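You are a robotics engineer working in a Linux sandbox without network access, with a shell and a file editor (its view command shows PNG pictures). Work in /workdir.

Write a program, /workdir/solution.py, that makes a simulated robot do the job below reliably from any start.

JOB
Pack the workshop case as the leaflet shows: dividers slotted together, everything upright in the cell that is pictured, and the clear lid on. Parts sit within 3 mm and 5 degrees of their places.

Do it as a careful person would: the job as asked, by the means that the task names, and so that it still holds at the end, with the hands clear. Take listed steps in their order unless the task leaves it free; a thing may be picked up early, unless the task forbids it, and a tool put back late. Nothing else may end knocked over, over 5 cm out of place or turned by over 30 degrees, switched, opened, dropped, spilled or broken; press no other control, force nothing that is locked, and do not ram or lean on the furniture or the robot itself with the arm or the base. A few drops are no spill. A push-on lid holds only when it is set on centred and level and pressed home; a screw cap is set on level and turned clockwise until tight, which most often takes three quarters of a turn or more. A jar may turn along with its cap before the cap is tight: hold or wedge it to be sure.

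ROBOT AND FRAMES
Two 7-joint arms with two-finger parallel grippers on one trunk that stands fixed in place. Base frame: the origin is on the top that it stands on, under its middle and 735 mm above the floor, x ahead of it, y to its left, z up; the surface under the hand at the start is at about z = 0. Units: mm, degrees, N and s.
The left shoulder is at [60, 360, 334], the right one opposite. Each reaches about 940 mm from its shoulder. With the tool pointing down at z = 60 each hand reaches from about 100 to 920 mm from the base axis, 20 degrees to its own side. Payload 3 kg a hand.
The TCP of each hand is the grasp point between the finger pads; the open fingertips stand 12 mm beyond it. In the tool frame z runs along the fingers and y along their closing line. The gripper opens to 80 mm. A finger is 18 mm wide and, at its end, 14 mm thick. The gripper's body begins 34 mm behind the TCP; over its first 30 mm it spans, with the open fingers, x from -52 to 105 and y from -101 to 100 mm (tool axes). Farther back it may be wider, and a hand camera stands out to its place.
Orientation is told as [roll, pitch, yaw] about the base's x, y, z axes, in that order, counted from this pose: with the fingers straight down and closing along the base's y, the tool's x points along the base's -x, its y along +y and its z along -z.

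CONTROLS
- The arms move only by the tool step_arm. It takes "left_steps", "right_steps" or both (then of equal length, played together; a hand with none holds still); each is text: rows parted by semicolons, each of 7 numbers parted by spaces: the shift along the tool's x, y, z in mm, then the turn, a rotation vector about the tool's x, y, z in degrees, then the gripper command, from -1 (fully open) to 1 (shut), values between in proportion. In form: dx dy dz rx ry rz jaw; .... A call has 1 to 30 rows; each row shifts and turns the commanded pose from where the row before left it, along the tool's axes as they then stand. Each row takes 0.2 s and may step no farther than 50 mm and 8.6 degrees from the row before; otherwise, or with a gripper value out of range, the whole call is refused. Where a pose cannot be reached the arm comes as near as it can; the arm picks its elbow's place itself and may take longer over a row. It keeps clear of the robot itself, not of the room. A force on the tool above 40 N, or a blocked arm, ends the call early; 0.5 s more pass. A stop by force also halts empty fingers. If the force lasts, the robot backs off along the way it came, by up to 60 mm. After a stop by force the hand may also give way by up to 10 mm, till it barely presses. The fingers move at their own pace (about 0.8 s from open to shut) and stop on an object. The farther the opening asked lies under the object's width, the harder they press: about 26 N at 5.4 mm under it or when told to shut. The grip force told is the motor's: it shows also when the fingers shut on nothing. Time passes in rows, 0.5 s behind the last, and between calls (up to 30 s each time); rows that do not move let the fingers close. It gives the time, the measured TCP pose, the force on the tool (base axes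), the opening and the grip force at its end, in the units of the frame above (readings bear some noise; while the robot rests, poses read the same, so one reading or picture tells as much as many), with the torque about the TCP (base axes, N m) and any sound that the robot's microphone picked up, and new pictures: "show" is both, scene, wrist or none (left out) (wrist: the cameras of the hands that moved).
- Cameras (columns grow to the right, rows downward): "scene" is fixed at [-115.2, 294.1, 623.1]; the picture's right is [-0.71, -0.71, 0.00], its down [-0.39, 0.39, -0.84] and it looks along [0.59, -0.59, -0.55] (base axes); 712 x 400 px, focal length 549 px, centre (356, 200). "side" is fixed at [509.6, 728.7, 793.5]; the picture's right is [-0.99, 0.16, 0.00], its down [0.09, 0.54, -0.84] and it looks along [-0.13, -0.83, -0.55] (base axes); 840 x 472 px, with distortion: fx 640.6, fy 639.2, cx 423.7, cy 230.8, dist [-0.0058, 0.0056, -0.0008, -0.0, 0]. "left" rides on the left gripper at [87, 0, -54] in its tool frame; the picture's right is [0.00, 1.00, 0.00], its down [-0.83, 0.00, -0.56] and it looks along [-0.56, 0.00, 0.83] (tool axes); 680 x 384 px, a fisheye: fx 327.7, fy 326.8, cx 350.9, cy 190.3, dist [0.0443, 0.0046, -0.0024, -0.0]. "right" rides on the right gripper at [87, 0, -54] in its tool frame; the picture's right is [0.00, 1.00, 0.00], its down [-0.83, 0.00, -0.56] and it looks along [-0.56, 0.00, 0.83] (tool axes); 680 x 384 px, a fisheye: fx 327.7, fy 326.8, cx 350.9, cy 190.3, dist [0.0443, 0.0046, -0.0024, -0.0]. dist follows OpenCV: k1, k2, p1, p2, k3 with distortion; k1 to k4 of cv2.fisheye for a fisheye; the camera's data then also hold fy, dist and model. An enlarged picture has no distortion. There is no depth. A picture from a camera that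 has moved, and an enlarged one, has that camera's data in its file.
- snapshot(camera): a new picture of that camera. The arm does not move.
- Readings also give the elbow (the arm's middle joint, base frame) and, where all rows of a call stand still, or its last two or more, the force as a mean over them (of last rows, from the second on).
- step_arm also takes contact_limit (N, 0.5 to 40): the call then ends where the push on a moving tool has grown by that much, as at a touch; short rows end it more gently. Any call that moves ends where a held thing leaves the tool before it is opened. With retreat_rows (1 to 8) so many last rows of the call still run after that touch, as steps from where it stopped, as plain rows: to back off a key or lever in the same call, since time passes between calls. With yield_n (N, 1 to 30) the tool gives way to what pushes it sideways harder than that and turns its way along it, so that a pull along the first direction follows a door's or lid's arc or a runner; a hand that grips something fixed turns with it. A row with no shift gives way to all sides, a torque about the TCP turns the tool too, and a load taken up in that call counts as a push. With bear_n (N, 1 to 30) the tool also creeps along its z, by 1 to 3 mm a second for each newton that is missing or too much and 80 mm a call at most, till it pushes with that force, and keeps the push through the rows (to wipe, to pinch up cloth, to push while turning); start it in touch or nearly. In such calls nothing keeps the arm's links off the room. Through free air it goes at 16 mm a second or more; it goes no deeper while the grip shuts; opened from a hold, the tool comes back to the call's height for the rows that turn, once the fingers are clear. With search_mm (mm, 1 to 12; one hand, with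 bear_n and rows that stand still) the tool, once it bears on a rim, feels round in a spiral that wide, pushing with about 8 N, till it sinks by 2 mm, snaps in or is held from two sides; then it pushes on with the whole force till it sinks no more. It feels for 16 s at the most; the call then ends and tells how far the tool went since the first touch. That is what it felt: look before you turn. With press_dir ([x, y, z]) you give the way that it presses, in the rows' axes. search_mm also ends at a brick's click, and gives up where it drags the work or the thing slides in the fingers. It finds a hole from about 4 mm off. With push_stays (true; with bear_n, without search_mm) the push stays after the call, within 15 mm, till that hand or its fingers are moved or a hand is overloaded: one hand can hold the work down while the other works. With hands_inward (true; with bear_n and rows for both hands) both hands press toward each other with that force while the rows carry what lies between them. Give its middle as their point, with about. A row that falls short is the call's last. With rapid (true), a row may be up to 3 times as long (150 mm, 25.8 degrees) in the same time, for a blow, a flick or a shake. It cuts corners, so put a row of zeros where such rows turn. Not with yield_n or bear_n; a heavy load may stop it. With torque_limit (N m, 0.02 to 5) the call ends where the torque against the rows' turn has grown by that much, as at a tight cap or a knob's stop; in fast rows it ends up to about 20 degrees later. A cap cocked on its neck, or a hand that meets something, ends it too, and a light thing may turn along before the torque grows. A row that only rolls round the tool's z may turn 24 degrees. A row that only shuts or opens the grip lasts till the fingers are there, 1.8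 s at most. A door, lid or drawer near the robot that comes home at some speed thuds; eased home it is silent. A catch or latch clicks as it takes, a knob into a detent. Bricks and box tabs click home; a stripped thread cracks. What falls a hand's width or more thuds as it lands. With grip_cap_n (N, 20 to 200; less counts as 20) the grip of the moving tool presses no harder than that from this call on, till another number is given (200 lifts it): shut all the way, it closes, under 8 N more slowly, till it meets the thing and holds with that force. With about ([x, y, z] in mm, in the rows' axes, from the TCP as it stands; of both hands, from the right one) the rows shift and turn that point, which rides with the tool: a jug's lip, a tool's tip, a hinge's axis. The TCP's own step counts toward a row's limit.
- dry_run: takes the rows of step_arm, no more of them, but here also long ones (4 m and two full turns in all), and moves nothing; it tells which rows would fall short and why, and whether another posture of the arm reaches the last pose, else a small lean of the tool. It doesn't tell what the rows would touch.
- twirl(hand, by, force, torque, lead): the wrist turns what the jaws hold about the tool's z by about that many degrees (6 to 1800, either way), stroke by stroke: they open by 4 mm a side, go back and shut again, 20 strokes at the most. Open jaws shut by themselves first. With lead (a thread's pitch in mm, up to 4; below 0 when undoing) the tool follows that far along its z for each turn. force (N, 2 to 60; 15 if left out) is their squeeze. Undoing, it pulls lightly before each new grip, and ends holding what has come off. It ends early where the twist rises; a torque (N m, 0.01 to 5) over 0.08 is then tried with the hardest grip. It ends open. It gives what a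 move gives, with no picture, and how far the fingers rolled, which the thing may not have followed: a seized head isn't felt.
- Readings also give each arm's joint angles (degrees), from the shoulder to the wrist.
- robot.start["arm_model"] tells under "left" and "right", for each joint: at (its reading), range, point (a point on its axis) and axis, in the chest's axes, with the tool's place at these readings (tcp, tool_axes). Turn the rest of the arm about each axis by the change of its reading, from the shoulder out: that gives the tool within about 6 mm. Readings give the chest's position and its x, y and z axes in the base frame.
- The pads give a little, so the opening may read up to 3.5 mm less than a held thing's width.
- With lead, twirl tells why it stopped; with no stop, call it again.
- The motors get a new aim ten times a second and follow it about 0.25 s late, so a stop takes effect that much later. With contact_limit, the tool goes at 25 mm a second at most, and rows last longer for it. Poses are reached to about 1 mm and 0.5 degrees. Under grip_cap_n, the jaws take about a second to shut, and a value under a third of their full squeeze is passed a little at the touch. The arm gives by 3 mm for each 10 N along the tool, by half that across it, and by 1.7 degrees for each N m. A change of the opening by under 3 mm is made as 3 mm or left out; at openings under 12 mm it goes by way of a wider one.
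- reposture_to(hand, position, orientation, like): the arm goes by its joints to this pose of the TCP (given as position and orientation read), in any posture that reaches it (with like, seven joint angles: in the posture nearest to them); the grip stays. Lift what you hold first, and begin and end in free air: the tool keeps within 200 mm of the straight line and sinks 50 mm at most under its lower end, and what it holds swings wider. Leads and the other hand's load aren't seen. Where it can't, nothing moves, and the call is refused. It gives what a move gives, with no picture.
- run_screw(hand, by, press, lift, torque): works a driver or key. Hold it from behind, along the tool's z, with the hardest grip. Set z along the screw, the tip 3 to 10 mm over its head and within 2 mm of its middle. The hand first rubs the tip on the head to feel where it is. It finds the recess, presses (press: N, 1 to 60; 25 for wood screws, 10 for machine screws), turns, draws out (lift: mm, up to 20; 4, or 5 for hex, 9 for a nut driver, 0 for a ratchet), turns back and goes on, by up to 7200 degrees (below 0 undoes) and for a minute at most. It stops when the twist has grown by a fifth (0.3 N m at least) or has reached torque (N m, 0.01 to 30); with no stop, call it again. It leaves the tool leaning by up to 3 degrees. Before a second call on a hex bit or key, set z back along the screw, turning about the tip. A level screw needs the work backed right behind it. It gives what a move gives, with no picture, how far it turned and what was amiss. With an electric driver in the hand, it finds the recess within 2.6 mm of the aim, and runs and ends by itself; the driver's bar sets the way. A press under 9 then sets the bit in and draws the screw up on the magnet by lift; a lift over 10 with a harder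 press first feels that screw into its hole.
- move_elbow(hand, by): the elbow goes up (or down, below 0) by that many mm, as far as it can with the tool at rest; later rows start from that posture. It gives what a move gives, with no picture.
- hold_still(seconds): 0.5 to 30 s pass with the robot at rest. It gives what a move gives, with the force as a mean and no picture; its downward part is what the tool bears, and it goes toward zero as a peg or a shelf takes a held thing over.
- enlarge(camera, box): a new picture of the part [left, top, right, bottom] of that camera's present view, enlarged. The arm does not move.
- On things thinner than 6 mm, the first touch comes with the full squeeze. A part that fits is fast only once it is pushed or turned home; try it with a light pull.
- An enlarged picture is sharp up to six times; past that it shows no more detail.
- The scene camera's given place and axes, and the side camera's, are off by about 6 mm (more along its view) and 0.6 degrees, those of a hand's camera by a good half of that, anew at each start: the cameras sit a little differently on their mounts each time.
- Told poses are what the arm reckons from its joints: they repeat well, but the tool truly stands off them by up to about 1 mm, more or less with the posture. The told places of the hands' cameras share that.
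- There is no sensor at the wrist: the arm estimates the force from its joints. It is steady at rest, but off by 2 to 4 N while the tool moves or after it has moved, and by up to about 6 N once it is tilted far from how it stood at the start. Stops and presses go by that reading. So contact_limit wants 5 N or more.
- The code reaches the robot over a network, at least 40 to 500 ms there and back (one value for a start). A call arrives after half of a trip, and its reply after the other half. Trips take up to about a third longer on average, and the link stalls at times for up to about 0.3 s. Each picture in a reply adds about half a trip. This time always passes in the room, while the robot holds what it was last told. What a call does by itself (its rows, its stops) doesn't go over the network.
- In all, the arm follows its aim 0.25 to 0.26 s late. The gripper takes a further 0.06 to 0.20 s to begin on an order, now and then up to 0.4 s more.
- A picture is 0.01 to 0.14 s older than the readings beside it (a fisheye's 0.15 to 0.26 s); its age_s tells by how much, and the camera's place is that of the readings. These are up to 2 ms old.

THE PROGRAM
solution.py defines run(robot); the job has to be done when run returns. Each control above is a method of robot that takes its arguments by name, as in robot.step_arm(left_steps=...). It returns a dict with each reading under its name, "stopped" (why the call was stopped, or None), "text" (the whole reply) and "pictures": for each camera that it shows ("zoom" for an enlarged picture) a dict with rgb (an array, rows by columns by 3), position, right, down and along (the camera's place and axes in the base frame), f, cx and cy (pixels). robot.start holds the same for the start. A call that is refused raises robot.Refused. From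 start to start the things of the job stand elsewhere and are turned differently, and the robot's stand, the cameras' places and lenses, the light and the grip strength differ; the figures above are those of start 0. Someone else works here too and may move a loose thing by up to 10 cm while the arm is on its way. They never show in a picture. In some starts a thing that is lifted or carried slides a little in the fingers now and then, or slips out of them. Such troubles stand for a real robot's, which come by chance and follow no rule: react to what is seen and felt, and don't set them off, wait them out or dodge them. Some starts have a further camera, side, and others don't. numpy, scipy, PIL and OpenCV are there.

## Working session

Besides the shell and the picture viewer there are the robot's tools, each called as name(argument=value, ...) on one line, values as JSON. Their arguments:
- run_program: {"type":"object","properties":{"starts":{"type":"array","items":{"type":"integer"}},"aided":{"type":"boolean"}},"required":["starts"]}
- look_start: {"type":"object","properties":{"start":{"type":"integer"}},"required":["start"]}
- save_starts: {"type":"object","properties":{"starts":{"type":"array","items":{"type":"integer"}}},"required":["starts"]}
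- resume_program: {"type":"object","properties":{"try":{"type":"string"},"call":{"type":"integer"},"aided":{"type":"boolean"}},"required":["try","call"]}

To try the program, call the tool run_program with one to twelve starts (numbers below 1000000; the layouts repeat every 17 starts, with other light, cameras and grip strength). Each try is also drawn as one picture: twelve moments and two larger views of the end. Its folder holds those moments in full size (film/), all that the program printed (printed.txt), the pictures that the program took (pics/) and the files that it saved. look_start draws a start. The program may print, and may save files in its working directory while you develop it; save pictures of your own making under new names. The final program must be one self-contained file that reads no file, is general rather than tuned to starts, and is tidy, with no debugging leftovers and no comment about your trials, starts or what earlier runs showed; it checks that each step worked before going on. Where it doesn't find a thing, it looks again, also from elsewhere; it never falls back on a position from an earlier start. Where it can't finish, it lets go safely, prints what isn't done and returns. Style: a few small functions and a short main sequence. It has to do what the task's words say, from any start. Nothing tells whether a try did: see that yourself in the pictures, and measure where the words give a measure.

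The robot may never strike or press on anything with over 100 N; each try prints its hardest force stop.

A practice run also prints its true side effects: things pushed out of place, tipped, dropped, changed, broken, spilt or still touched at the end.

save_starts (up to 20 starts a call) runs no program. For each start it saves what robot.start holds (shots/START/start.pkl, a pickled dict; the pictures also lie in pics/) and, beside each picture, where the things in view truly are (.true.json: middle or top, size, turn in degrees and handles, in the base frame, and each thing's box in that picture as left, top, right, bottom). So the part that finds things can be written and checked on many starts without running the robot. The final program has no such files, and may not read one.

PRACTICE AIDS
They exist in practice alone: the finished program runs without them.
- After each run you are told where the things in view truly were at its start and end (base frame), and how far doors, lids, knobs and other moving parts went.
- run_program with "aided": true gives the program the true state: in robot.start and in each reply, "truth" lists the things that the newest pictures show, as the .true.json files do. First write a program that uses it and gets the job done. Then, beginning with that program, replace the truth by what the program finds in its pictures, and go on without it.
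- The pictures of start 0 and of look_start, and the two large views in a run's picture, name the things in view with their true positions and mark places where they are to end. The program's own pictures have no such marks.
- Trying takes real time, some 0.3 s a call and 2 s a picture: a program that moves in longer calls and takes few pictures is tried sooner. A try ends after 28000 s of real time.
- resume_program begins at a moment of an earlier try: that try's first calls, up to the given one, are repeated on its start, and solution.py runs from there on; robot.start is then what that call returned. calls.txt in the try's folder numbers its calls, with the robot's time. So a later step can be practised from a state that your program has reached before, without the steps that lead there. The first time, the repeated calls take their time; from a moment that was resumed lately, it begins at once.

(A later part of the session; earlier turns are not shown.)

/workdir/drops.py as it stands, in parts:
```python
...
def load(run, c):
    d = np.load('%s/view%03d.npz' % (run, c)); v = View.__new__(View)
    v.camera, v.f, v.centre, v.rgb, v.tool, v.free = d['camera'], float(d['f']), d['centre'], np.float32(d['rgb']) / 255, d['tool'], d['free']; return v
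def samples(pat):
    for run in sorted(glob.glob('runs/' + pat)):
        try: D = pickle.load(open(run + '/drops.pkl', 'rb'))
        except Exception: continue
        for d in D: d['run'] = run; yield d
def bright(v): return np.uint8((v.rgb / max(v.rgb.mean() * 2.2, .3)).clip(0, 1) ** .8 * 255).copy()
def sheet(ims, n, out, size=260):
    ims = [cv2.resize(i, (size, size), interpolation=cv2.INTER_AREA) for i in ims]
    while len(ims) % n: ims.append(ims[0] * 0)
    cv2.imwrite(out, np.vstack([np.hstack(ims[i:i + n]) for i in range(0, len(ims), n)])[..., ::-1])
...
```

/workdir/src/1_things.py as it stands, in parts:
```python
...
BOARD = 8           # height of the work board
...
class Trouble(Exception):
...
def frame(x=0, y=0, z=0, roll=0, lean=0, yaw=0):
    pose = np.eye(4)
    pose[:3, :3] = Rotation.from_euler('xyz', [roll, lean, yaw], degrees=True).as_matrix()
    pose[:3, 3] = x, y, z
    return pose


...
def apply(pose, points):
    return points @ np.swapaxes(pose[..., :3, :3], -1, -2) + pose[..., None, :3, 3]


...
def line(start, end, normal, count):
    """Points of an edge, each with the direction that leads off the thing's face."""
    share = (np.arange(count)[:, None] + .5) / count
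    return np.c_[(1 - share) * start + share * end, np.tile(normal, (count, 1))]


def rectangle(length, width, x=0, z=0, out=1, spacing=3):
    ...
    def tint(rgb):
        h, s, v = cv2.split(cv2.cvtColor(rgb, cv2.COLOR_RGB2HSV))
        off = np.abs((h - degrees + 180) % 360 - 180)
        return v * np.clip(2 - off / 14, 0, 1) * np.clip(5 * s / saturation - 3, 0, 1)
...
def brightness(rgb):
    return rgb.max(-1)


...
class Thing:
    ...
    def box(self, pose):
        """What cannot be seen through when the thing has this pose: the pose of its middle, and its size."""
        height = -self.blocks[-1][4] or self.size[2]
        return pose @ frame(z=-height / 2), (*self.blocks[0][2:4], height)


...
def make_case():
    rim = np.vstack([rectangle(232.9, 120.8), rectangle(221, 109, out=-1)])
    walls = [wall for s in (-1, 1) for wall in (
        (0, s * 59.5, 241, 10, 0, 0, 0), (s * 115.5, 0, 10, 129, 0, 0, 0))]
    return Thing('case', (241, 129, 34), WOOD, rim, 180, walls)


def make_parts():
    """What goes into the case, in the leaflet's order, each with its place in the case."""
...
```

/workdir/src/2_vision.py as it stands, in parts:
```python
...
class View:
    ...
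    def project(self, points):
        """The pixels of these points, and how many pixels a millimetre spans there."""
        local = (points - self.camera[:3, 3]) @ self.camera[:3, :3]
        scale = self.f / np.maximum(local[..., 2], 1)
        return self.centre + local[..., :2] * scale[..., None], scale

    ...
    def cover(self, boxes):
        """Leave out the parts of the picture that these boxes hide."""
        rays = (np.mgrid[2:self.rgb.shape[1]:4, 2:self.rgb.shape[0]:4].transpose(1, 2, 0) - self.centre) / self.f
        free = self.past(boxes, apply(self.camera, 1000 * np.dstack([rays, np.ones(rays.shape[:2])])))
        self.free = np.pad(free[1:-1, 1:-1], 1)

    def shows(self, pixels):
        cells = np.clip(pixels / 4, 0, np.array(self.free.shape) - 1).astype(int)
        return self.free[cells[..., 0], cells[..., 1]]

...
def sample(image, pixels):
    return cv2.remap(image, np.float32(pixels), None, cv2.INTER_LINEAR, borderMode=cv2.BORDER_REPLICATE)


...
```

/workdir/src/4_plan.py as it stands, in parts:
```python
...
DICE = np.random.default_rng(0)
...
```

View /workdir/v/a29.png

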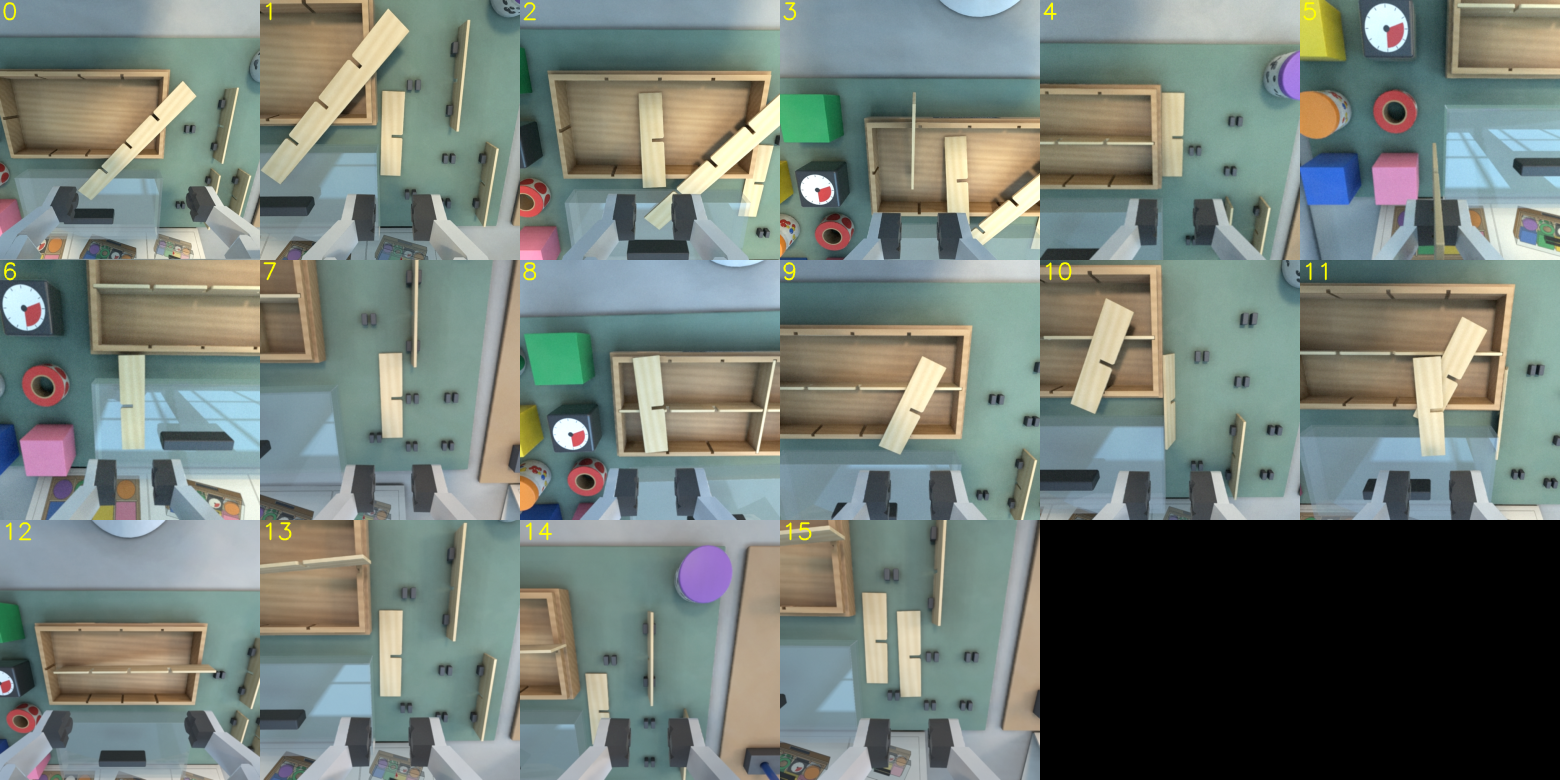

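View /workdir/v/a30.png

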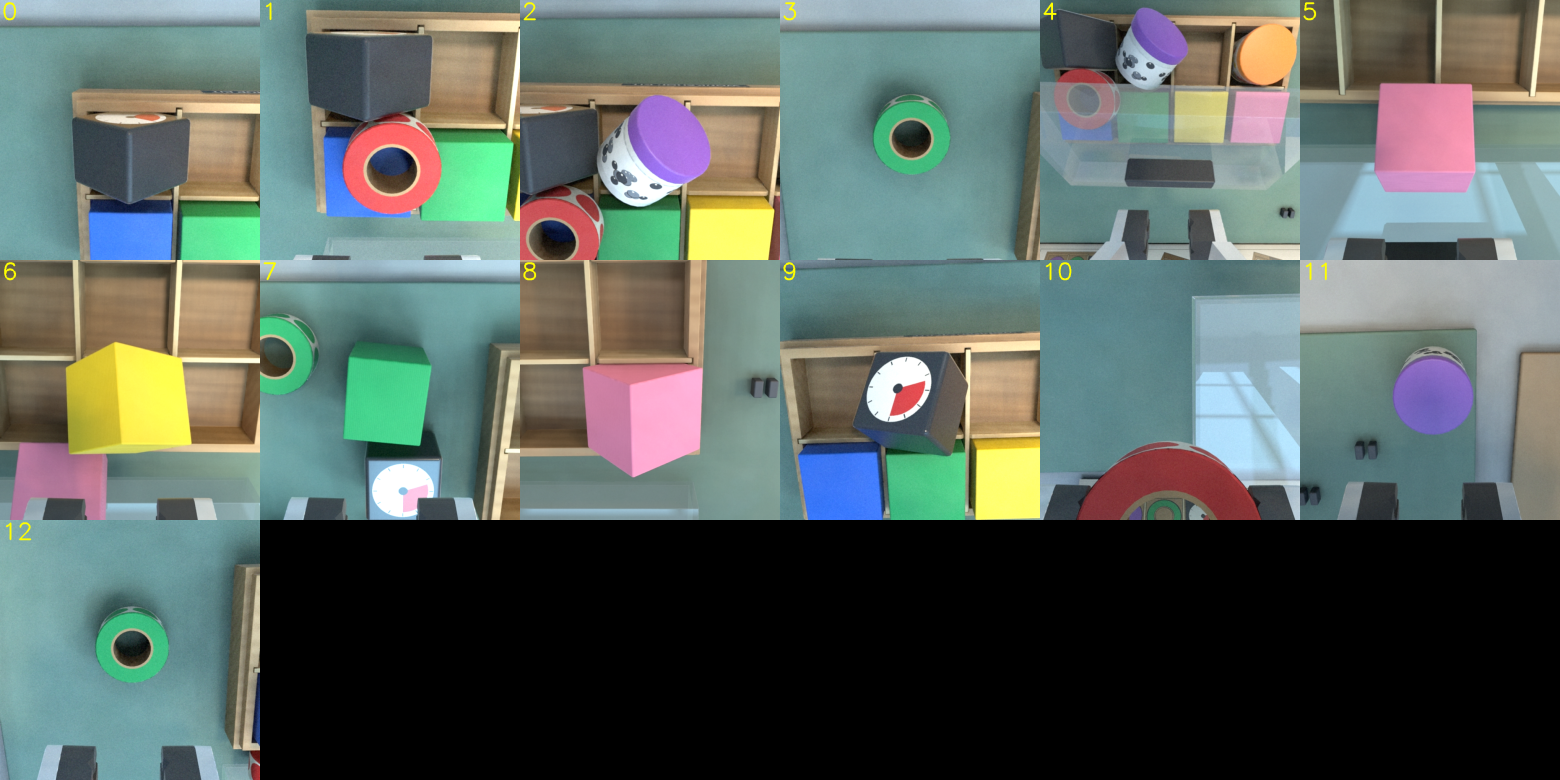

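```bash
cd /workdir && grep -h "left the tool" runs/02[2-8]*/log.txt | grep -v TROUBLE | cut -c1-90; for r in runs/02[2-8]*; do grep -B3 -m1 "left the tool" $r/log.txt | grep -h "^put_in\|^pick\|^set_down" | tail -1 | sed "s|^|$r |"; done
cat > h1.py <<'E'
from drops import *
def wood_of(view, case):
    rim = rectangle(227, 115)[:, :3]
    return np.median(sample(view.rgb, view.project(apply(case, rim))[0][None])[0], 0)
def pale(rgb):
    r, g, b = np.moveaxis(rgb, -1, 0)
    return (g > 1.12) & (r > .98) & (b < 1.3 * g) & (b > .85 * g) & (g < 1.35 * r)
def dark(rgb):
    r, g, b = np.moveaxis(rgb, -1, 0)
    return (g < .62) & (b > 1.12 * r) & (g < 1.5 * r) & (b > 1.03 * g)
if __name__ == '__main__':
    ims = []
    for pat, ks, f in (('029*', (1, 2, 3, 10, 12, 14), pale), ('030*', (0, 4, 9), dark)):
        S = list(samples(pat))
        for k in ks:
            d = S[k]; wv = load(d['run'], d['wide'][1]); wood = wood_of(wv, d['case'])
            print(k, wood * 100, wv.rgb.shape)
            for c in (d['wide'][1], d['near'][0], d['near'][2]):
                v = load(d['run'], c); im = bright(v); m = f(v.rgb / wood); im[m] = (255, 0, 255); ims.append(im)
    sheet(ims, 6, 'v/a.png', 300)
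E
python3 h1.py
```

```text
   !stop call 244 stopped in row 5 (right hand): the held thing left the tool; the command
   !stop call 274 stopped in row 1 (right hand): the held thing left the tool; the command
   !stop call 295 stopped in row 2 (right hand): the held thing left the tool; the command
   !stop call 352 stopped in row 1 (right hand): the held thing left the tool; the command
   !stop call 250 stopped in row 16 (right hand): the held thing left the tool; the comman
   !stop call 211 stopped in row 9 (right hand): the held thing left the tool; the command
   !stop call 89 stopped in row 2 (left hand): the held thing left the tool; the commanded
   !stop call 33 stopped in row 5 (right hand): the held thing left the tool; the commande
runs/022_start1 set_down [call 243 t 490] right yellow cube gap 49.6
runs/022_start11 put_in [call 273 t 494] right pin tub gap 49.2 yaw 30 drop 0.6
runs/027_start1 put_in [call 351 t 577] right red roll gap 44.5 yaw 0 drop 27.0
runs/027_start11 put_in [call 249 t 449] right blue cube gap 49.5 yaw -0 drop 15.9
runs/027_start7 put_in [call 210 t 327] right green cube gap 49.6 yaw -0 drop 16.0
runs/028_start11 pick [call 24 t 50] short divider right yaw -0 lean 16 off [24.    0.   -1.98] twist 0 gap 15
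1 [53.5 46.6 35.3] (680, 680, 3)
2 [48.  42.7 32. ] (680, 680, 3)
3 [49.6 43.7 33.2] (680, 680, 3)
10 [48.8 43.2 33.8] (680, 680, 3)
12 [52.4 44.7 34.8] (680, 680, 3)
14 [53.  45.1 35.2] (680, 680, 3)
0 [29.8 26.6 23.5] (680, 680, 3)
4 [28.2 30.  32.1] (680, 680, 3)
9 [31.7 29.4 25.8] (680, 680, 3)grep: runs/026_start1/log.txt: No such file or directory
```

View /workdir/v/a.png

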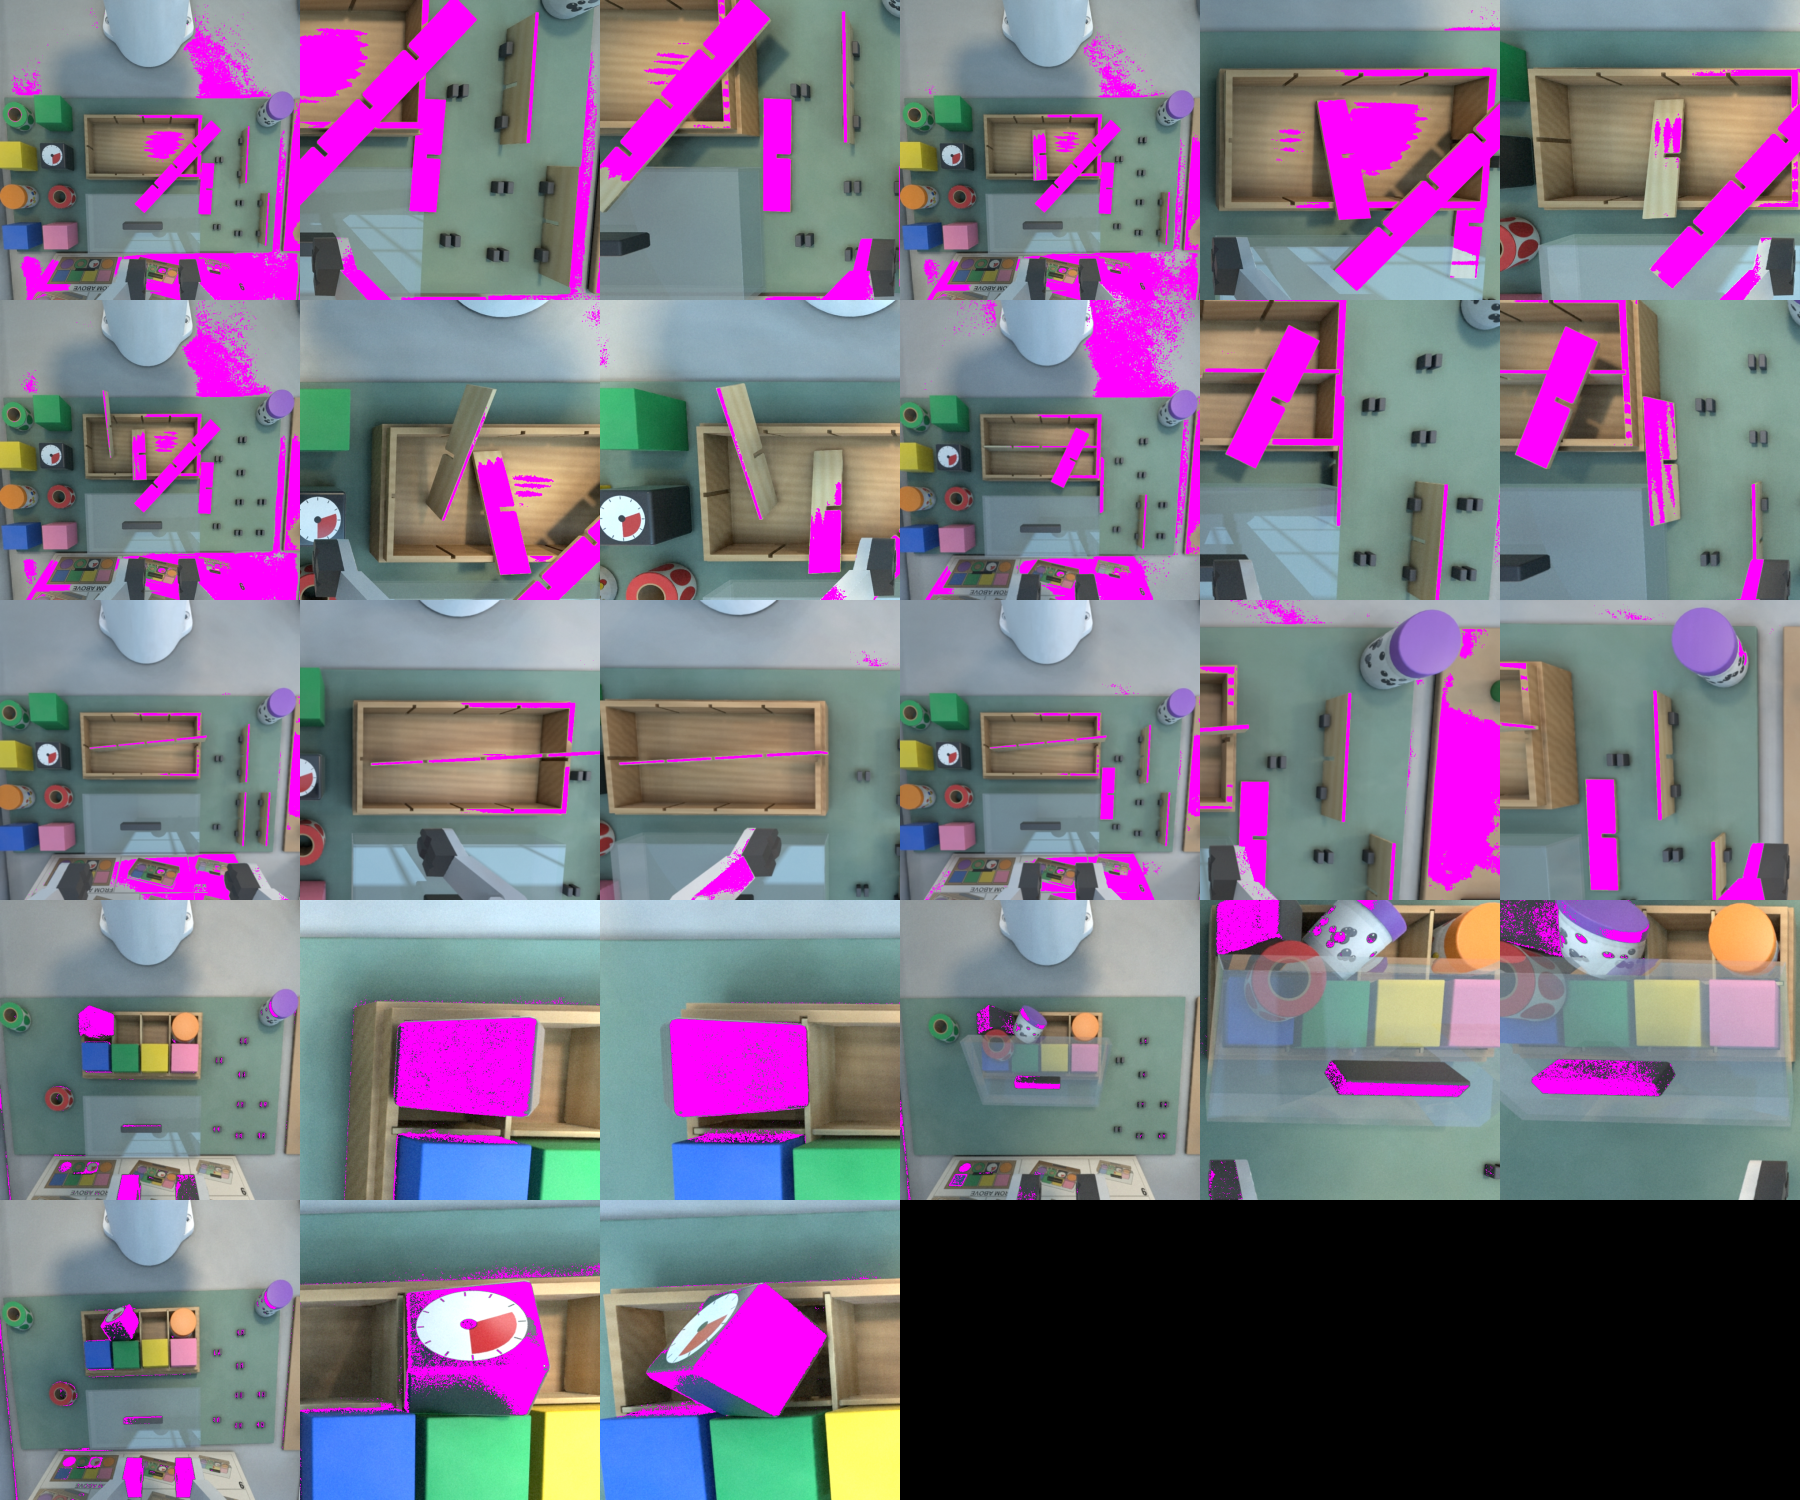

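```bash
cd /workdir && cat > h2.py <<'E'
from h1 import *
ims = []
for pat, ks in (('029*', (2, 3, 8, 10, 12, 14)), ('030*', (5, 8))):
    S = list(samples(pat))
    for k in ks:
        d = S[k]; wv = load(d['run'], d['wide'][1]); wood = wood_of(wv, d['case'])
        for c in (d['wide'][1], d['near'][0], d['near'][2]):
            v = load(d['run'], c); rgb = cv2.GaussianBlur(v.rgb, (0, 0), 1) / wood * np.float32((.6, .48, .33))
            h, s, val = cv2.split(cv2.cvtColor(np.float32(rgb), cv2.COLOR_RGB2HSV))
            im = cv2.applyColorMap(np.uint8(np.clip((h - 20) / 40, 0, 1) * 255), cv2.COLORMAP_JET)[..., ::-1].copy()
            im[(h > 65) | (s < .2) | (s > .7)] = 0
            ims.append(im)
sheet(ims, 6, 'v/a.png', 270)
E
python3 h2.py
```

```text
(no output)
```

View /workdir/v/a.png

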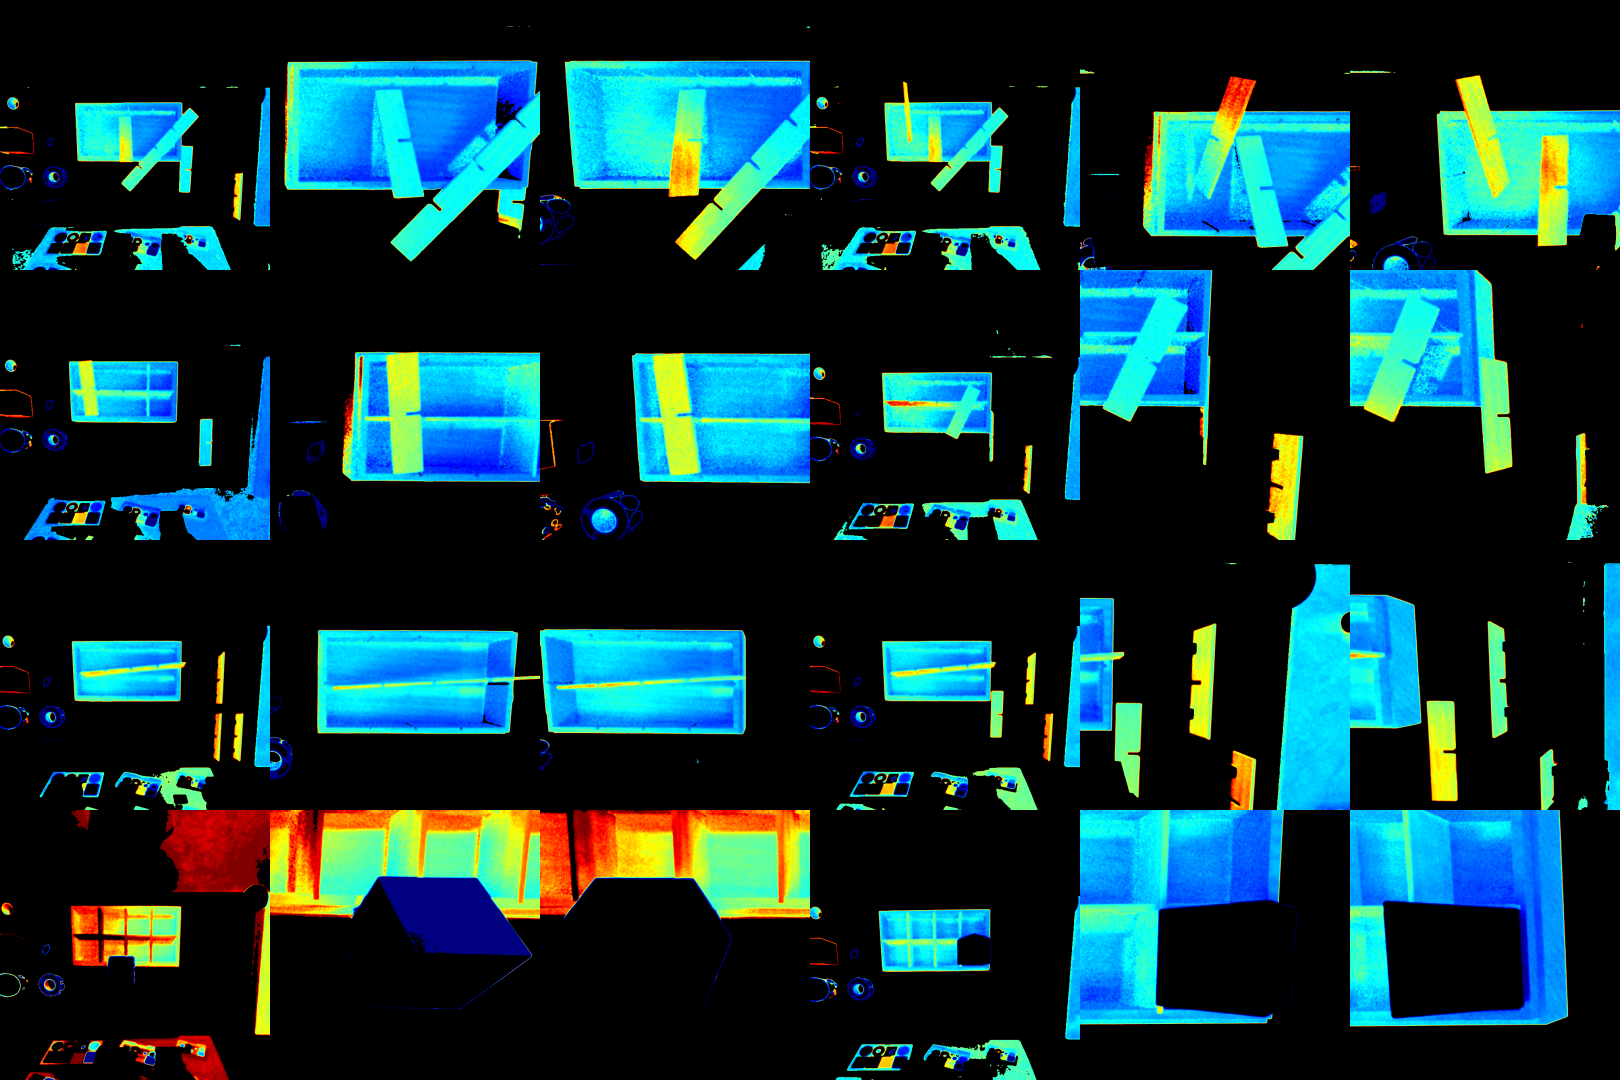

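```bash
cd /workdir && cat > h3.py <<'E'
from drops import *
def skin(size, drum=False):
    """Points all over a box or drum whose top is at the origin, each with its outward direction times its area."""
    faces = []
    for axis, side in product(range(3), (-1, 1)):
        counts = np.clip(np.array(size) // 5, 1, 16)
        ticks = [(np.arange(n) + .5) / n - .5 for n in counts]
        ticks[axis] = side / 2
        spots = np.stack(np.meshgrid(*ticks), -1).reshape(-1, 3)
        normals = np.tile(np.eye(3)[axis] * side * np.prod(size) / size[axis] / len(spots), (len(spots), 1))
        if drum and axis < 2:
            angle = np.pi / 2 * (axis + (1 - side) + spots[:, 1 - axis])
            spots[:, :2] = np.c_[np.cos(angle), np.sin(angle)] / 2
            normals[:, :2] = spots[:, :2] * norm(normals[0]) * np.pi / 2
        faces.append(np.c_[(spots - (0, 0, .5)) * size, normals][norm(spots[:, :2], axis=1) < (.51 if drum else 1)])
    return np.vstack(faces)
def skin_of(part):
    n = part.name
    if 'cube' in n: s = skin(part.size); return np.c_[s, np.ones(len(s))]
    if 'tub' in n: s = skin((50, 50, 9), True); s = s[s[:, 5] >= 0]; return np.c_[s, np.ones(len(s))]
    if 'roll' in n: s = skin(part.size, True); s = s[s[:, 5] != 0]; s = s[norm(s[:, :2], axis=1) > 14]; return np.c_[s, np.ones(len(s))]
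    if n == 'timer': s = skin(part.size); return np.c_[s, np.where((s[:, 5] > 0) & (norm(s[:, :2], axis=1) < 20), -.5, 1)]
    if n == 'lid': s = skin((80, 14, 24)); s = s[s[:, 5] >= 0]; return np.c_[s, np.ones(len(s))]
    s = skin(part.size); s = np.c_[s, np.ones(len(s))]
    long = part.size[0] > 200
    extra = [(x, 1.5 * side, -14 + z, 0, side * 30, 0, -np.sign(z) * (1 if long else -1)) for x in ((-56, 0, 56) if long else (0,)) for side in (-1, 1) for z in (-11, -7, -3, 3, 7, 11)]
    return np.vstack([s, extra])
def wood_of(view, case):
    rim = rectangle(227, 115)[:, :3]
    return np.median(sample(view.rgb, view.project(apply(case, rim))[0][None])[0], 0)
def mask_of(part, view, wood):
    r, g, b = np.moveaxis(view.rgb / wood, -1, 0)
    if part.thin:
        k = int(36 * view.f / (view.camera[2, 3] - 30))
        ground = cv2.morphologyEx(r + g, cv2.MORPH_OPEN, np.ones((k, k)))
        return (r + g > 1.17 * ground) & (g < 1.35 * r) & (b < 1.35 * g) & (b > .8 * g) & (g > .8)
    if part.name in ('timer', 'lid'):
        return (g < .62) & (b > 1.05 * r) & (g < 1.5 * r) & (b > .95 * g)
    return part.tint(view.rgb) > .5 * brightness(view.rgb)
def turned(poses, shift, turn):
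    out = poses.copy()
    out[:, :3, :3] = Rotation.from_rotvec(turn).as_matrix() @ poses[:, :3, :3]
    out[:, :3, 3] += shift
    return out
def hunt(views, part, wood, boxes, verbose=False):
    sk = np.float32(skin_of(part)); middle = (sk[:, :3].min(0) + sk[:, :3].max(0)) / 2
    pts, normals, signs = sk[:, :3] - middle, sk[:, 3:6], sk[:, 6]
    maps, seeds = [], []
    for view in views:
        v = copy(view); v.cover(boxes)
        pixels = np.mgrid[:680, :680].T
        shown = view.shows(pixels) & v.shows(pixels)
        m = mask_of(part, view, wood) & shown
        maps.append(np.float32(np.dstack([m, shown & ~m])))
        spots = pixels[m]
        if len(spots):
            rays = np.c_[(DICE.choice(spots, 3000) - view.centre) / view.f, np.ones(3000)] @ view.camera[:3, :3].T
            seeds.append(view.camera[:3, 3] + rays * (DICE.uniform(BOARD, 70, (3000, 1)) - view.camera[2, 3]) / rays[:, 2:])
    seeds = np.vstack(seeds)
    radius = norm(pts, axis=1).max()
    def rate(poses, maps, every):
        poses = np.float32(poses)
        points, n = apply(poses, pts[::every]), normals[::every] @ poses[:, :3, :3].transpose(0, 2, 1)
        doubt = .4 * (np.clip(n[..., 2] / norm(normals[::every], axis=1), 0, 1) if part.thin else 1)
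        total = 0
        for view, m in zip(views, maps):
            toward = view.camera[:3, 3] - poses[:, :3, 3]
            facing = np.maximum(n @ (toward / norm(toward, axis=1, keepdims=True))[..., None], 0)[..., 0]
            got = sample(m, view.project(points)[0])
            total = total + (facing * (got[..., 0] - doubt * got[..., 1])) @ signs[::every] * every
        away = np.maximum(np.abs(poses[:, :2, 3] - (370, -370)) - (190, 330), 0).sum(1)
        return total / len(views) - 50 * (np.maximum(BOARD - points[..., 2].min(1), 0) + away)
    poses = turned(np.tile(np.eye(4), (len(seeds), 1, 1)), seeds, Rotation.random(len(seeds), DICE).as_rotvec())
    for step, keep in zip((6, 4, 2.5, 1.5, .8, .4), (600, 200, 60, 20, 8, 3)):
        blurred = [cv2.GaussianBlur(m, (0, 0), step * .4 * v.f / v.camera[2, 3]) for m, v in zip(maps, views)]
        every = 3 if step > 2 else 1
        if step == 2.5 or step == .8:
            flips = np.array([frame()] * 24); flips[:, :3, :3] = Rotation.create_group('O').as_matrix()
            poses = (poses[:, None] @ flips).reshape(-1, 4, 4)
        score = rate(poses, blurred, every)
        best = np.argsort(-score)[:keep]; poses, score = poses[best], score[best]
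        tries = max(1, 600 // keep // (4 - every))
        for _ in range(25):
            n = keep * tries
            size = step * DICE.uniform(.1, 1.5, (n, 1))
            new = np.repeat(poses, tries, 0)
            local = DICE.normal(size=(n, 3)) * size / np.hypot(np.ptp(pts, axis=0)[[1, 2, 0]], np.ptp(pts, axis=0)[[2, 0, 1]]) * 2
            new = turned(new, DICE.normal(size=(n, 3)) * size, (new[:, :3, :3] @ local[..., None])[..., 0])
            s = rate(new, blurred, every).reshape(keep, tries); k = s.argmax(1); s = s.max(1)
            better = s > score
            poses[better], score[better] = new.reshape(keep, tries, 4, 4)[np.arange(keep), k][better], s[better]
    return poses[score.argmax()] @ frame(*-middle), score.max(), maps
def known_boxes(d, parts):
    part = parts[d['index']]; boxes = []
    if part.thin:
        for x, y, l, w, *_ in make_case().blocks: boxes.append((d['case'] @ frame(x * 113.5 / 115.5, y * 57.5 / 59.5, 0), (l - 1, w - 1, 2)))
    for p, pose in zip(parts, d['poses']):
        if pose is not None and p is not part and (p.thin and part.thin or p.name[:5] == part.name[:5] == 'green' or part.name == 'lid' and p.name == 'timer'):
            b = p.box(pose); boxes.append((b[0], np.add(b[1], 4)))
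    return boxes
def draw(im, v, part, pose):
    l, w, h = (80, 14, 24) if part.name == 'lid' else part.size
    c = np.array([(x * l / 2, y * w / 2, -z * h) for x, y, z in product((-1, 1), (-1, 1), (0, 1))])
    px = v.project(apply(pose, c))[0]
    for i, j in product(range(8), repeat=2):
        if i < j and bin(i ^ j).count('1') == 1:
            cv2.line(im, tuple(np.int32(px[i])), tuple(np.int32(px[j])), (255, 0, 0) if not (i | j) & 1 else (0, 0, 255), 2, cv2.LINE_AA)
if __name__ == '__main__':
    ims = []; prev = None
    for k, d in enumerate(samples(sys.argv[1])):
        if prev != d['run']: old = []
        prev = d['run']
        if len(sys.argv) > 3 and str(k) not in sys.argv[3:] and False: continue
        parts = make_parts(); part = parts[d['index']]
        wood = wood_of(load(d['run'], d['wide'][1]), d['case']); t = d['truth']
        if t['centre'][2] > 200: continue
        views = [load(d['run'], c) for c in d[sys.argv[2]]]
        t0 = time.time(); pose, score, maps = hunt(views, part, wood, known_boxes(d, parts) + (old if part.thin else []))
        c = apply(pose, np.array([[0, 0, -part.size[2] / 2]]))[0]
        print(k, part.name, 'err', c - t['centre'], 'tilt %.0f/%d' % (np.degrees(np.arccos(pose[2, 2])), t['tilt']), 'score %.0f' % score, '%.1fs' % (time.time() - t0), flush=True)
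        b = part.box(pose); old = old + [(b[0], np.add(b[1], 4))]
        j = 1 if sys.argv[2] == 'wide' else 0
        im = bright(views[j]); im[maps[j][..., 0] > 0] //= 2; im[maps[j][..., 0] > 0] += np.uint8((127, 0, 127)); im[maps[j].sum(-1) == 0] //= 3
        draw(im, views[j], part, pose); cv2.putText(im, str(k), (5, 50), 0, 2, (255, 255, 0), 4); ims.append(im)
    sheet(ims, 5, 'v/a%s.png' % sys.argv[1][1:3], 300)
E
export OMP_NUM_THREADS=1; (python3 h3.py '029*' near > v/o1.txt 2>&1 &) ; python3 h3.py '030*' near; sleep 20; cat v/o1.txt
```

```text
0 timer err [ 0.6  0.1 -5.1] tilt 94/90 score 2269 3.0s
1 red roll err [ 0.   0.9 -0.2] tilt 1/0 score 1142 0.9s
2 magnet tub err [ 1.3  1.2 -2.2] tilt 53/58 score 1235 0.9s
3 green roll err [0.5 0.9 0.2] tilt 179/180 score 1189 0.9s
4 lid err [-91.1 -84.5 -19.4] tilt 66/36 score 864 1.1s
5 pink cube err [-0.1  0.2 -1.1] tilt 40/40 score 2551 3.1s
6 yellow cube err [ 0.3  1.1 -3.1] tilt 49/52 score 3628 3.1s
7 green cube err [0.6 0.4 2. ] tilt 95/90 score 2947 3.1s
8 pink cube err [-1.1 -1.5 -3.8] tilt 149/39 score 3002 3.3s
9 timer err [ 0.5  0.1 -1.4] tilt 47/46 score 1206 2.9s
11 magnet tub err [-0.1  1.4 -1.3] tilt 2/0 score 1889 0.9s
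12 green roll err [0.5 0.4 0.2] tilt 180/180 score 1202 0.8s
0 long divider err [-0.1  0.4  1.9] tilt 96/90 score 5330 1.6s
1 short divider err [-0.4  0.6  2.7] tilt 89/90 score 3058 1.4s
2 short divider err [-0.9 -0.3 -0.6] tilt 93/89 score 2745 1.3s
3 short divider err [ 5.8 12.6  8.2] tilt 78/23 score 835 1.4s
4 short divider err [-0.4  1.1  3.5] tilt 85/90 score 2790 1.4s
6 short divider err [-0.5  1.1  1.7] tilt 91/90 score 3097 1.3s
7 short divider err [-0.6 -0.2  3.4] tilt 94/90 score 3120 1.3s
8 short divider err [-0.9 -0.3 -0.9] tilt 85/90 score 2523 1.2s
9 short divider err [-0.   0.7  2.7] tilt 89/90 score 2451 1.3s
10 short divider err [-0.9 -1.4  1.2] tilt 36/23 score 1720 1.3s
11 short divider err [ 3.8 -1.1 -0.8] tilt 90/90 score 1527 1.4s
12 long divider err [2.4 6.3 4.3] tilt 49/8 score 1320 1.5s
13 short divider err [0.7 0.9 1.5] tilt 91/90 score 3105 1.4s
14 short divider err [-18.4  97.  -11. ] tilt 97/8 score 1552 1.4s
15 short divider err [0.2 1.6 1.7] tilt 94/90 score 3144 1.5s
```

```bash
cd /workdir && python3 -c "
import cv2, numpy as np
cv2.imwrite('v/a.png', np.vstack([cv2.imread('v/a29.png'), cv2.imread('v/a30.png')[:600]]))"
```

```text
(no output)
```

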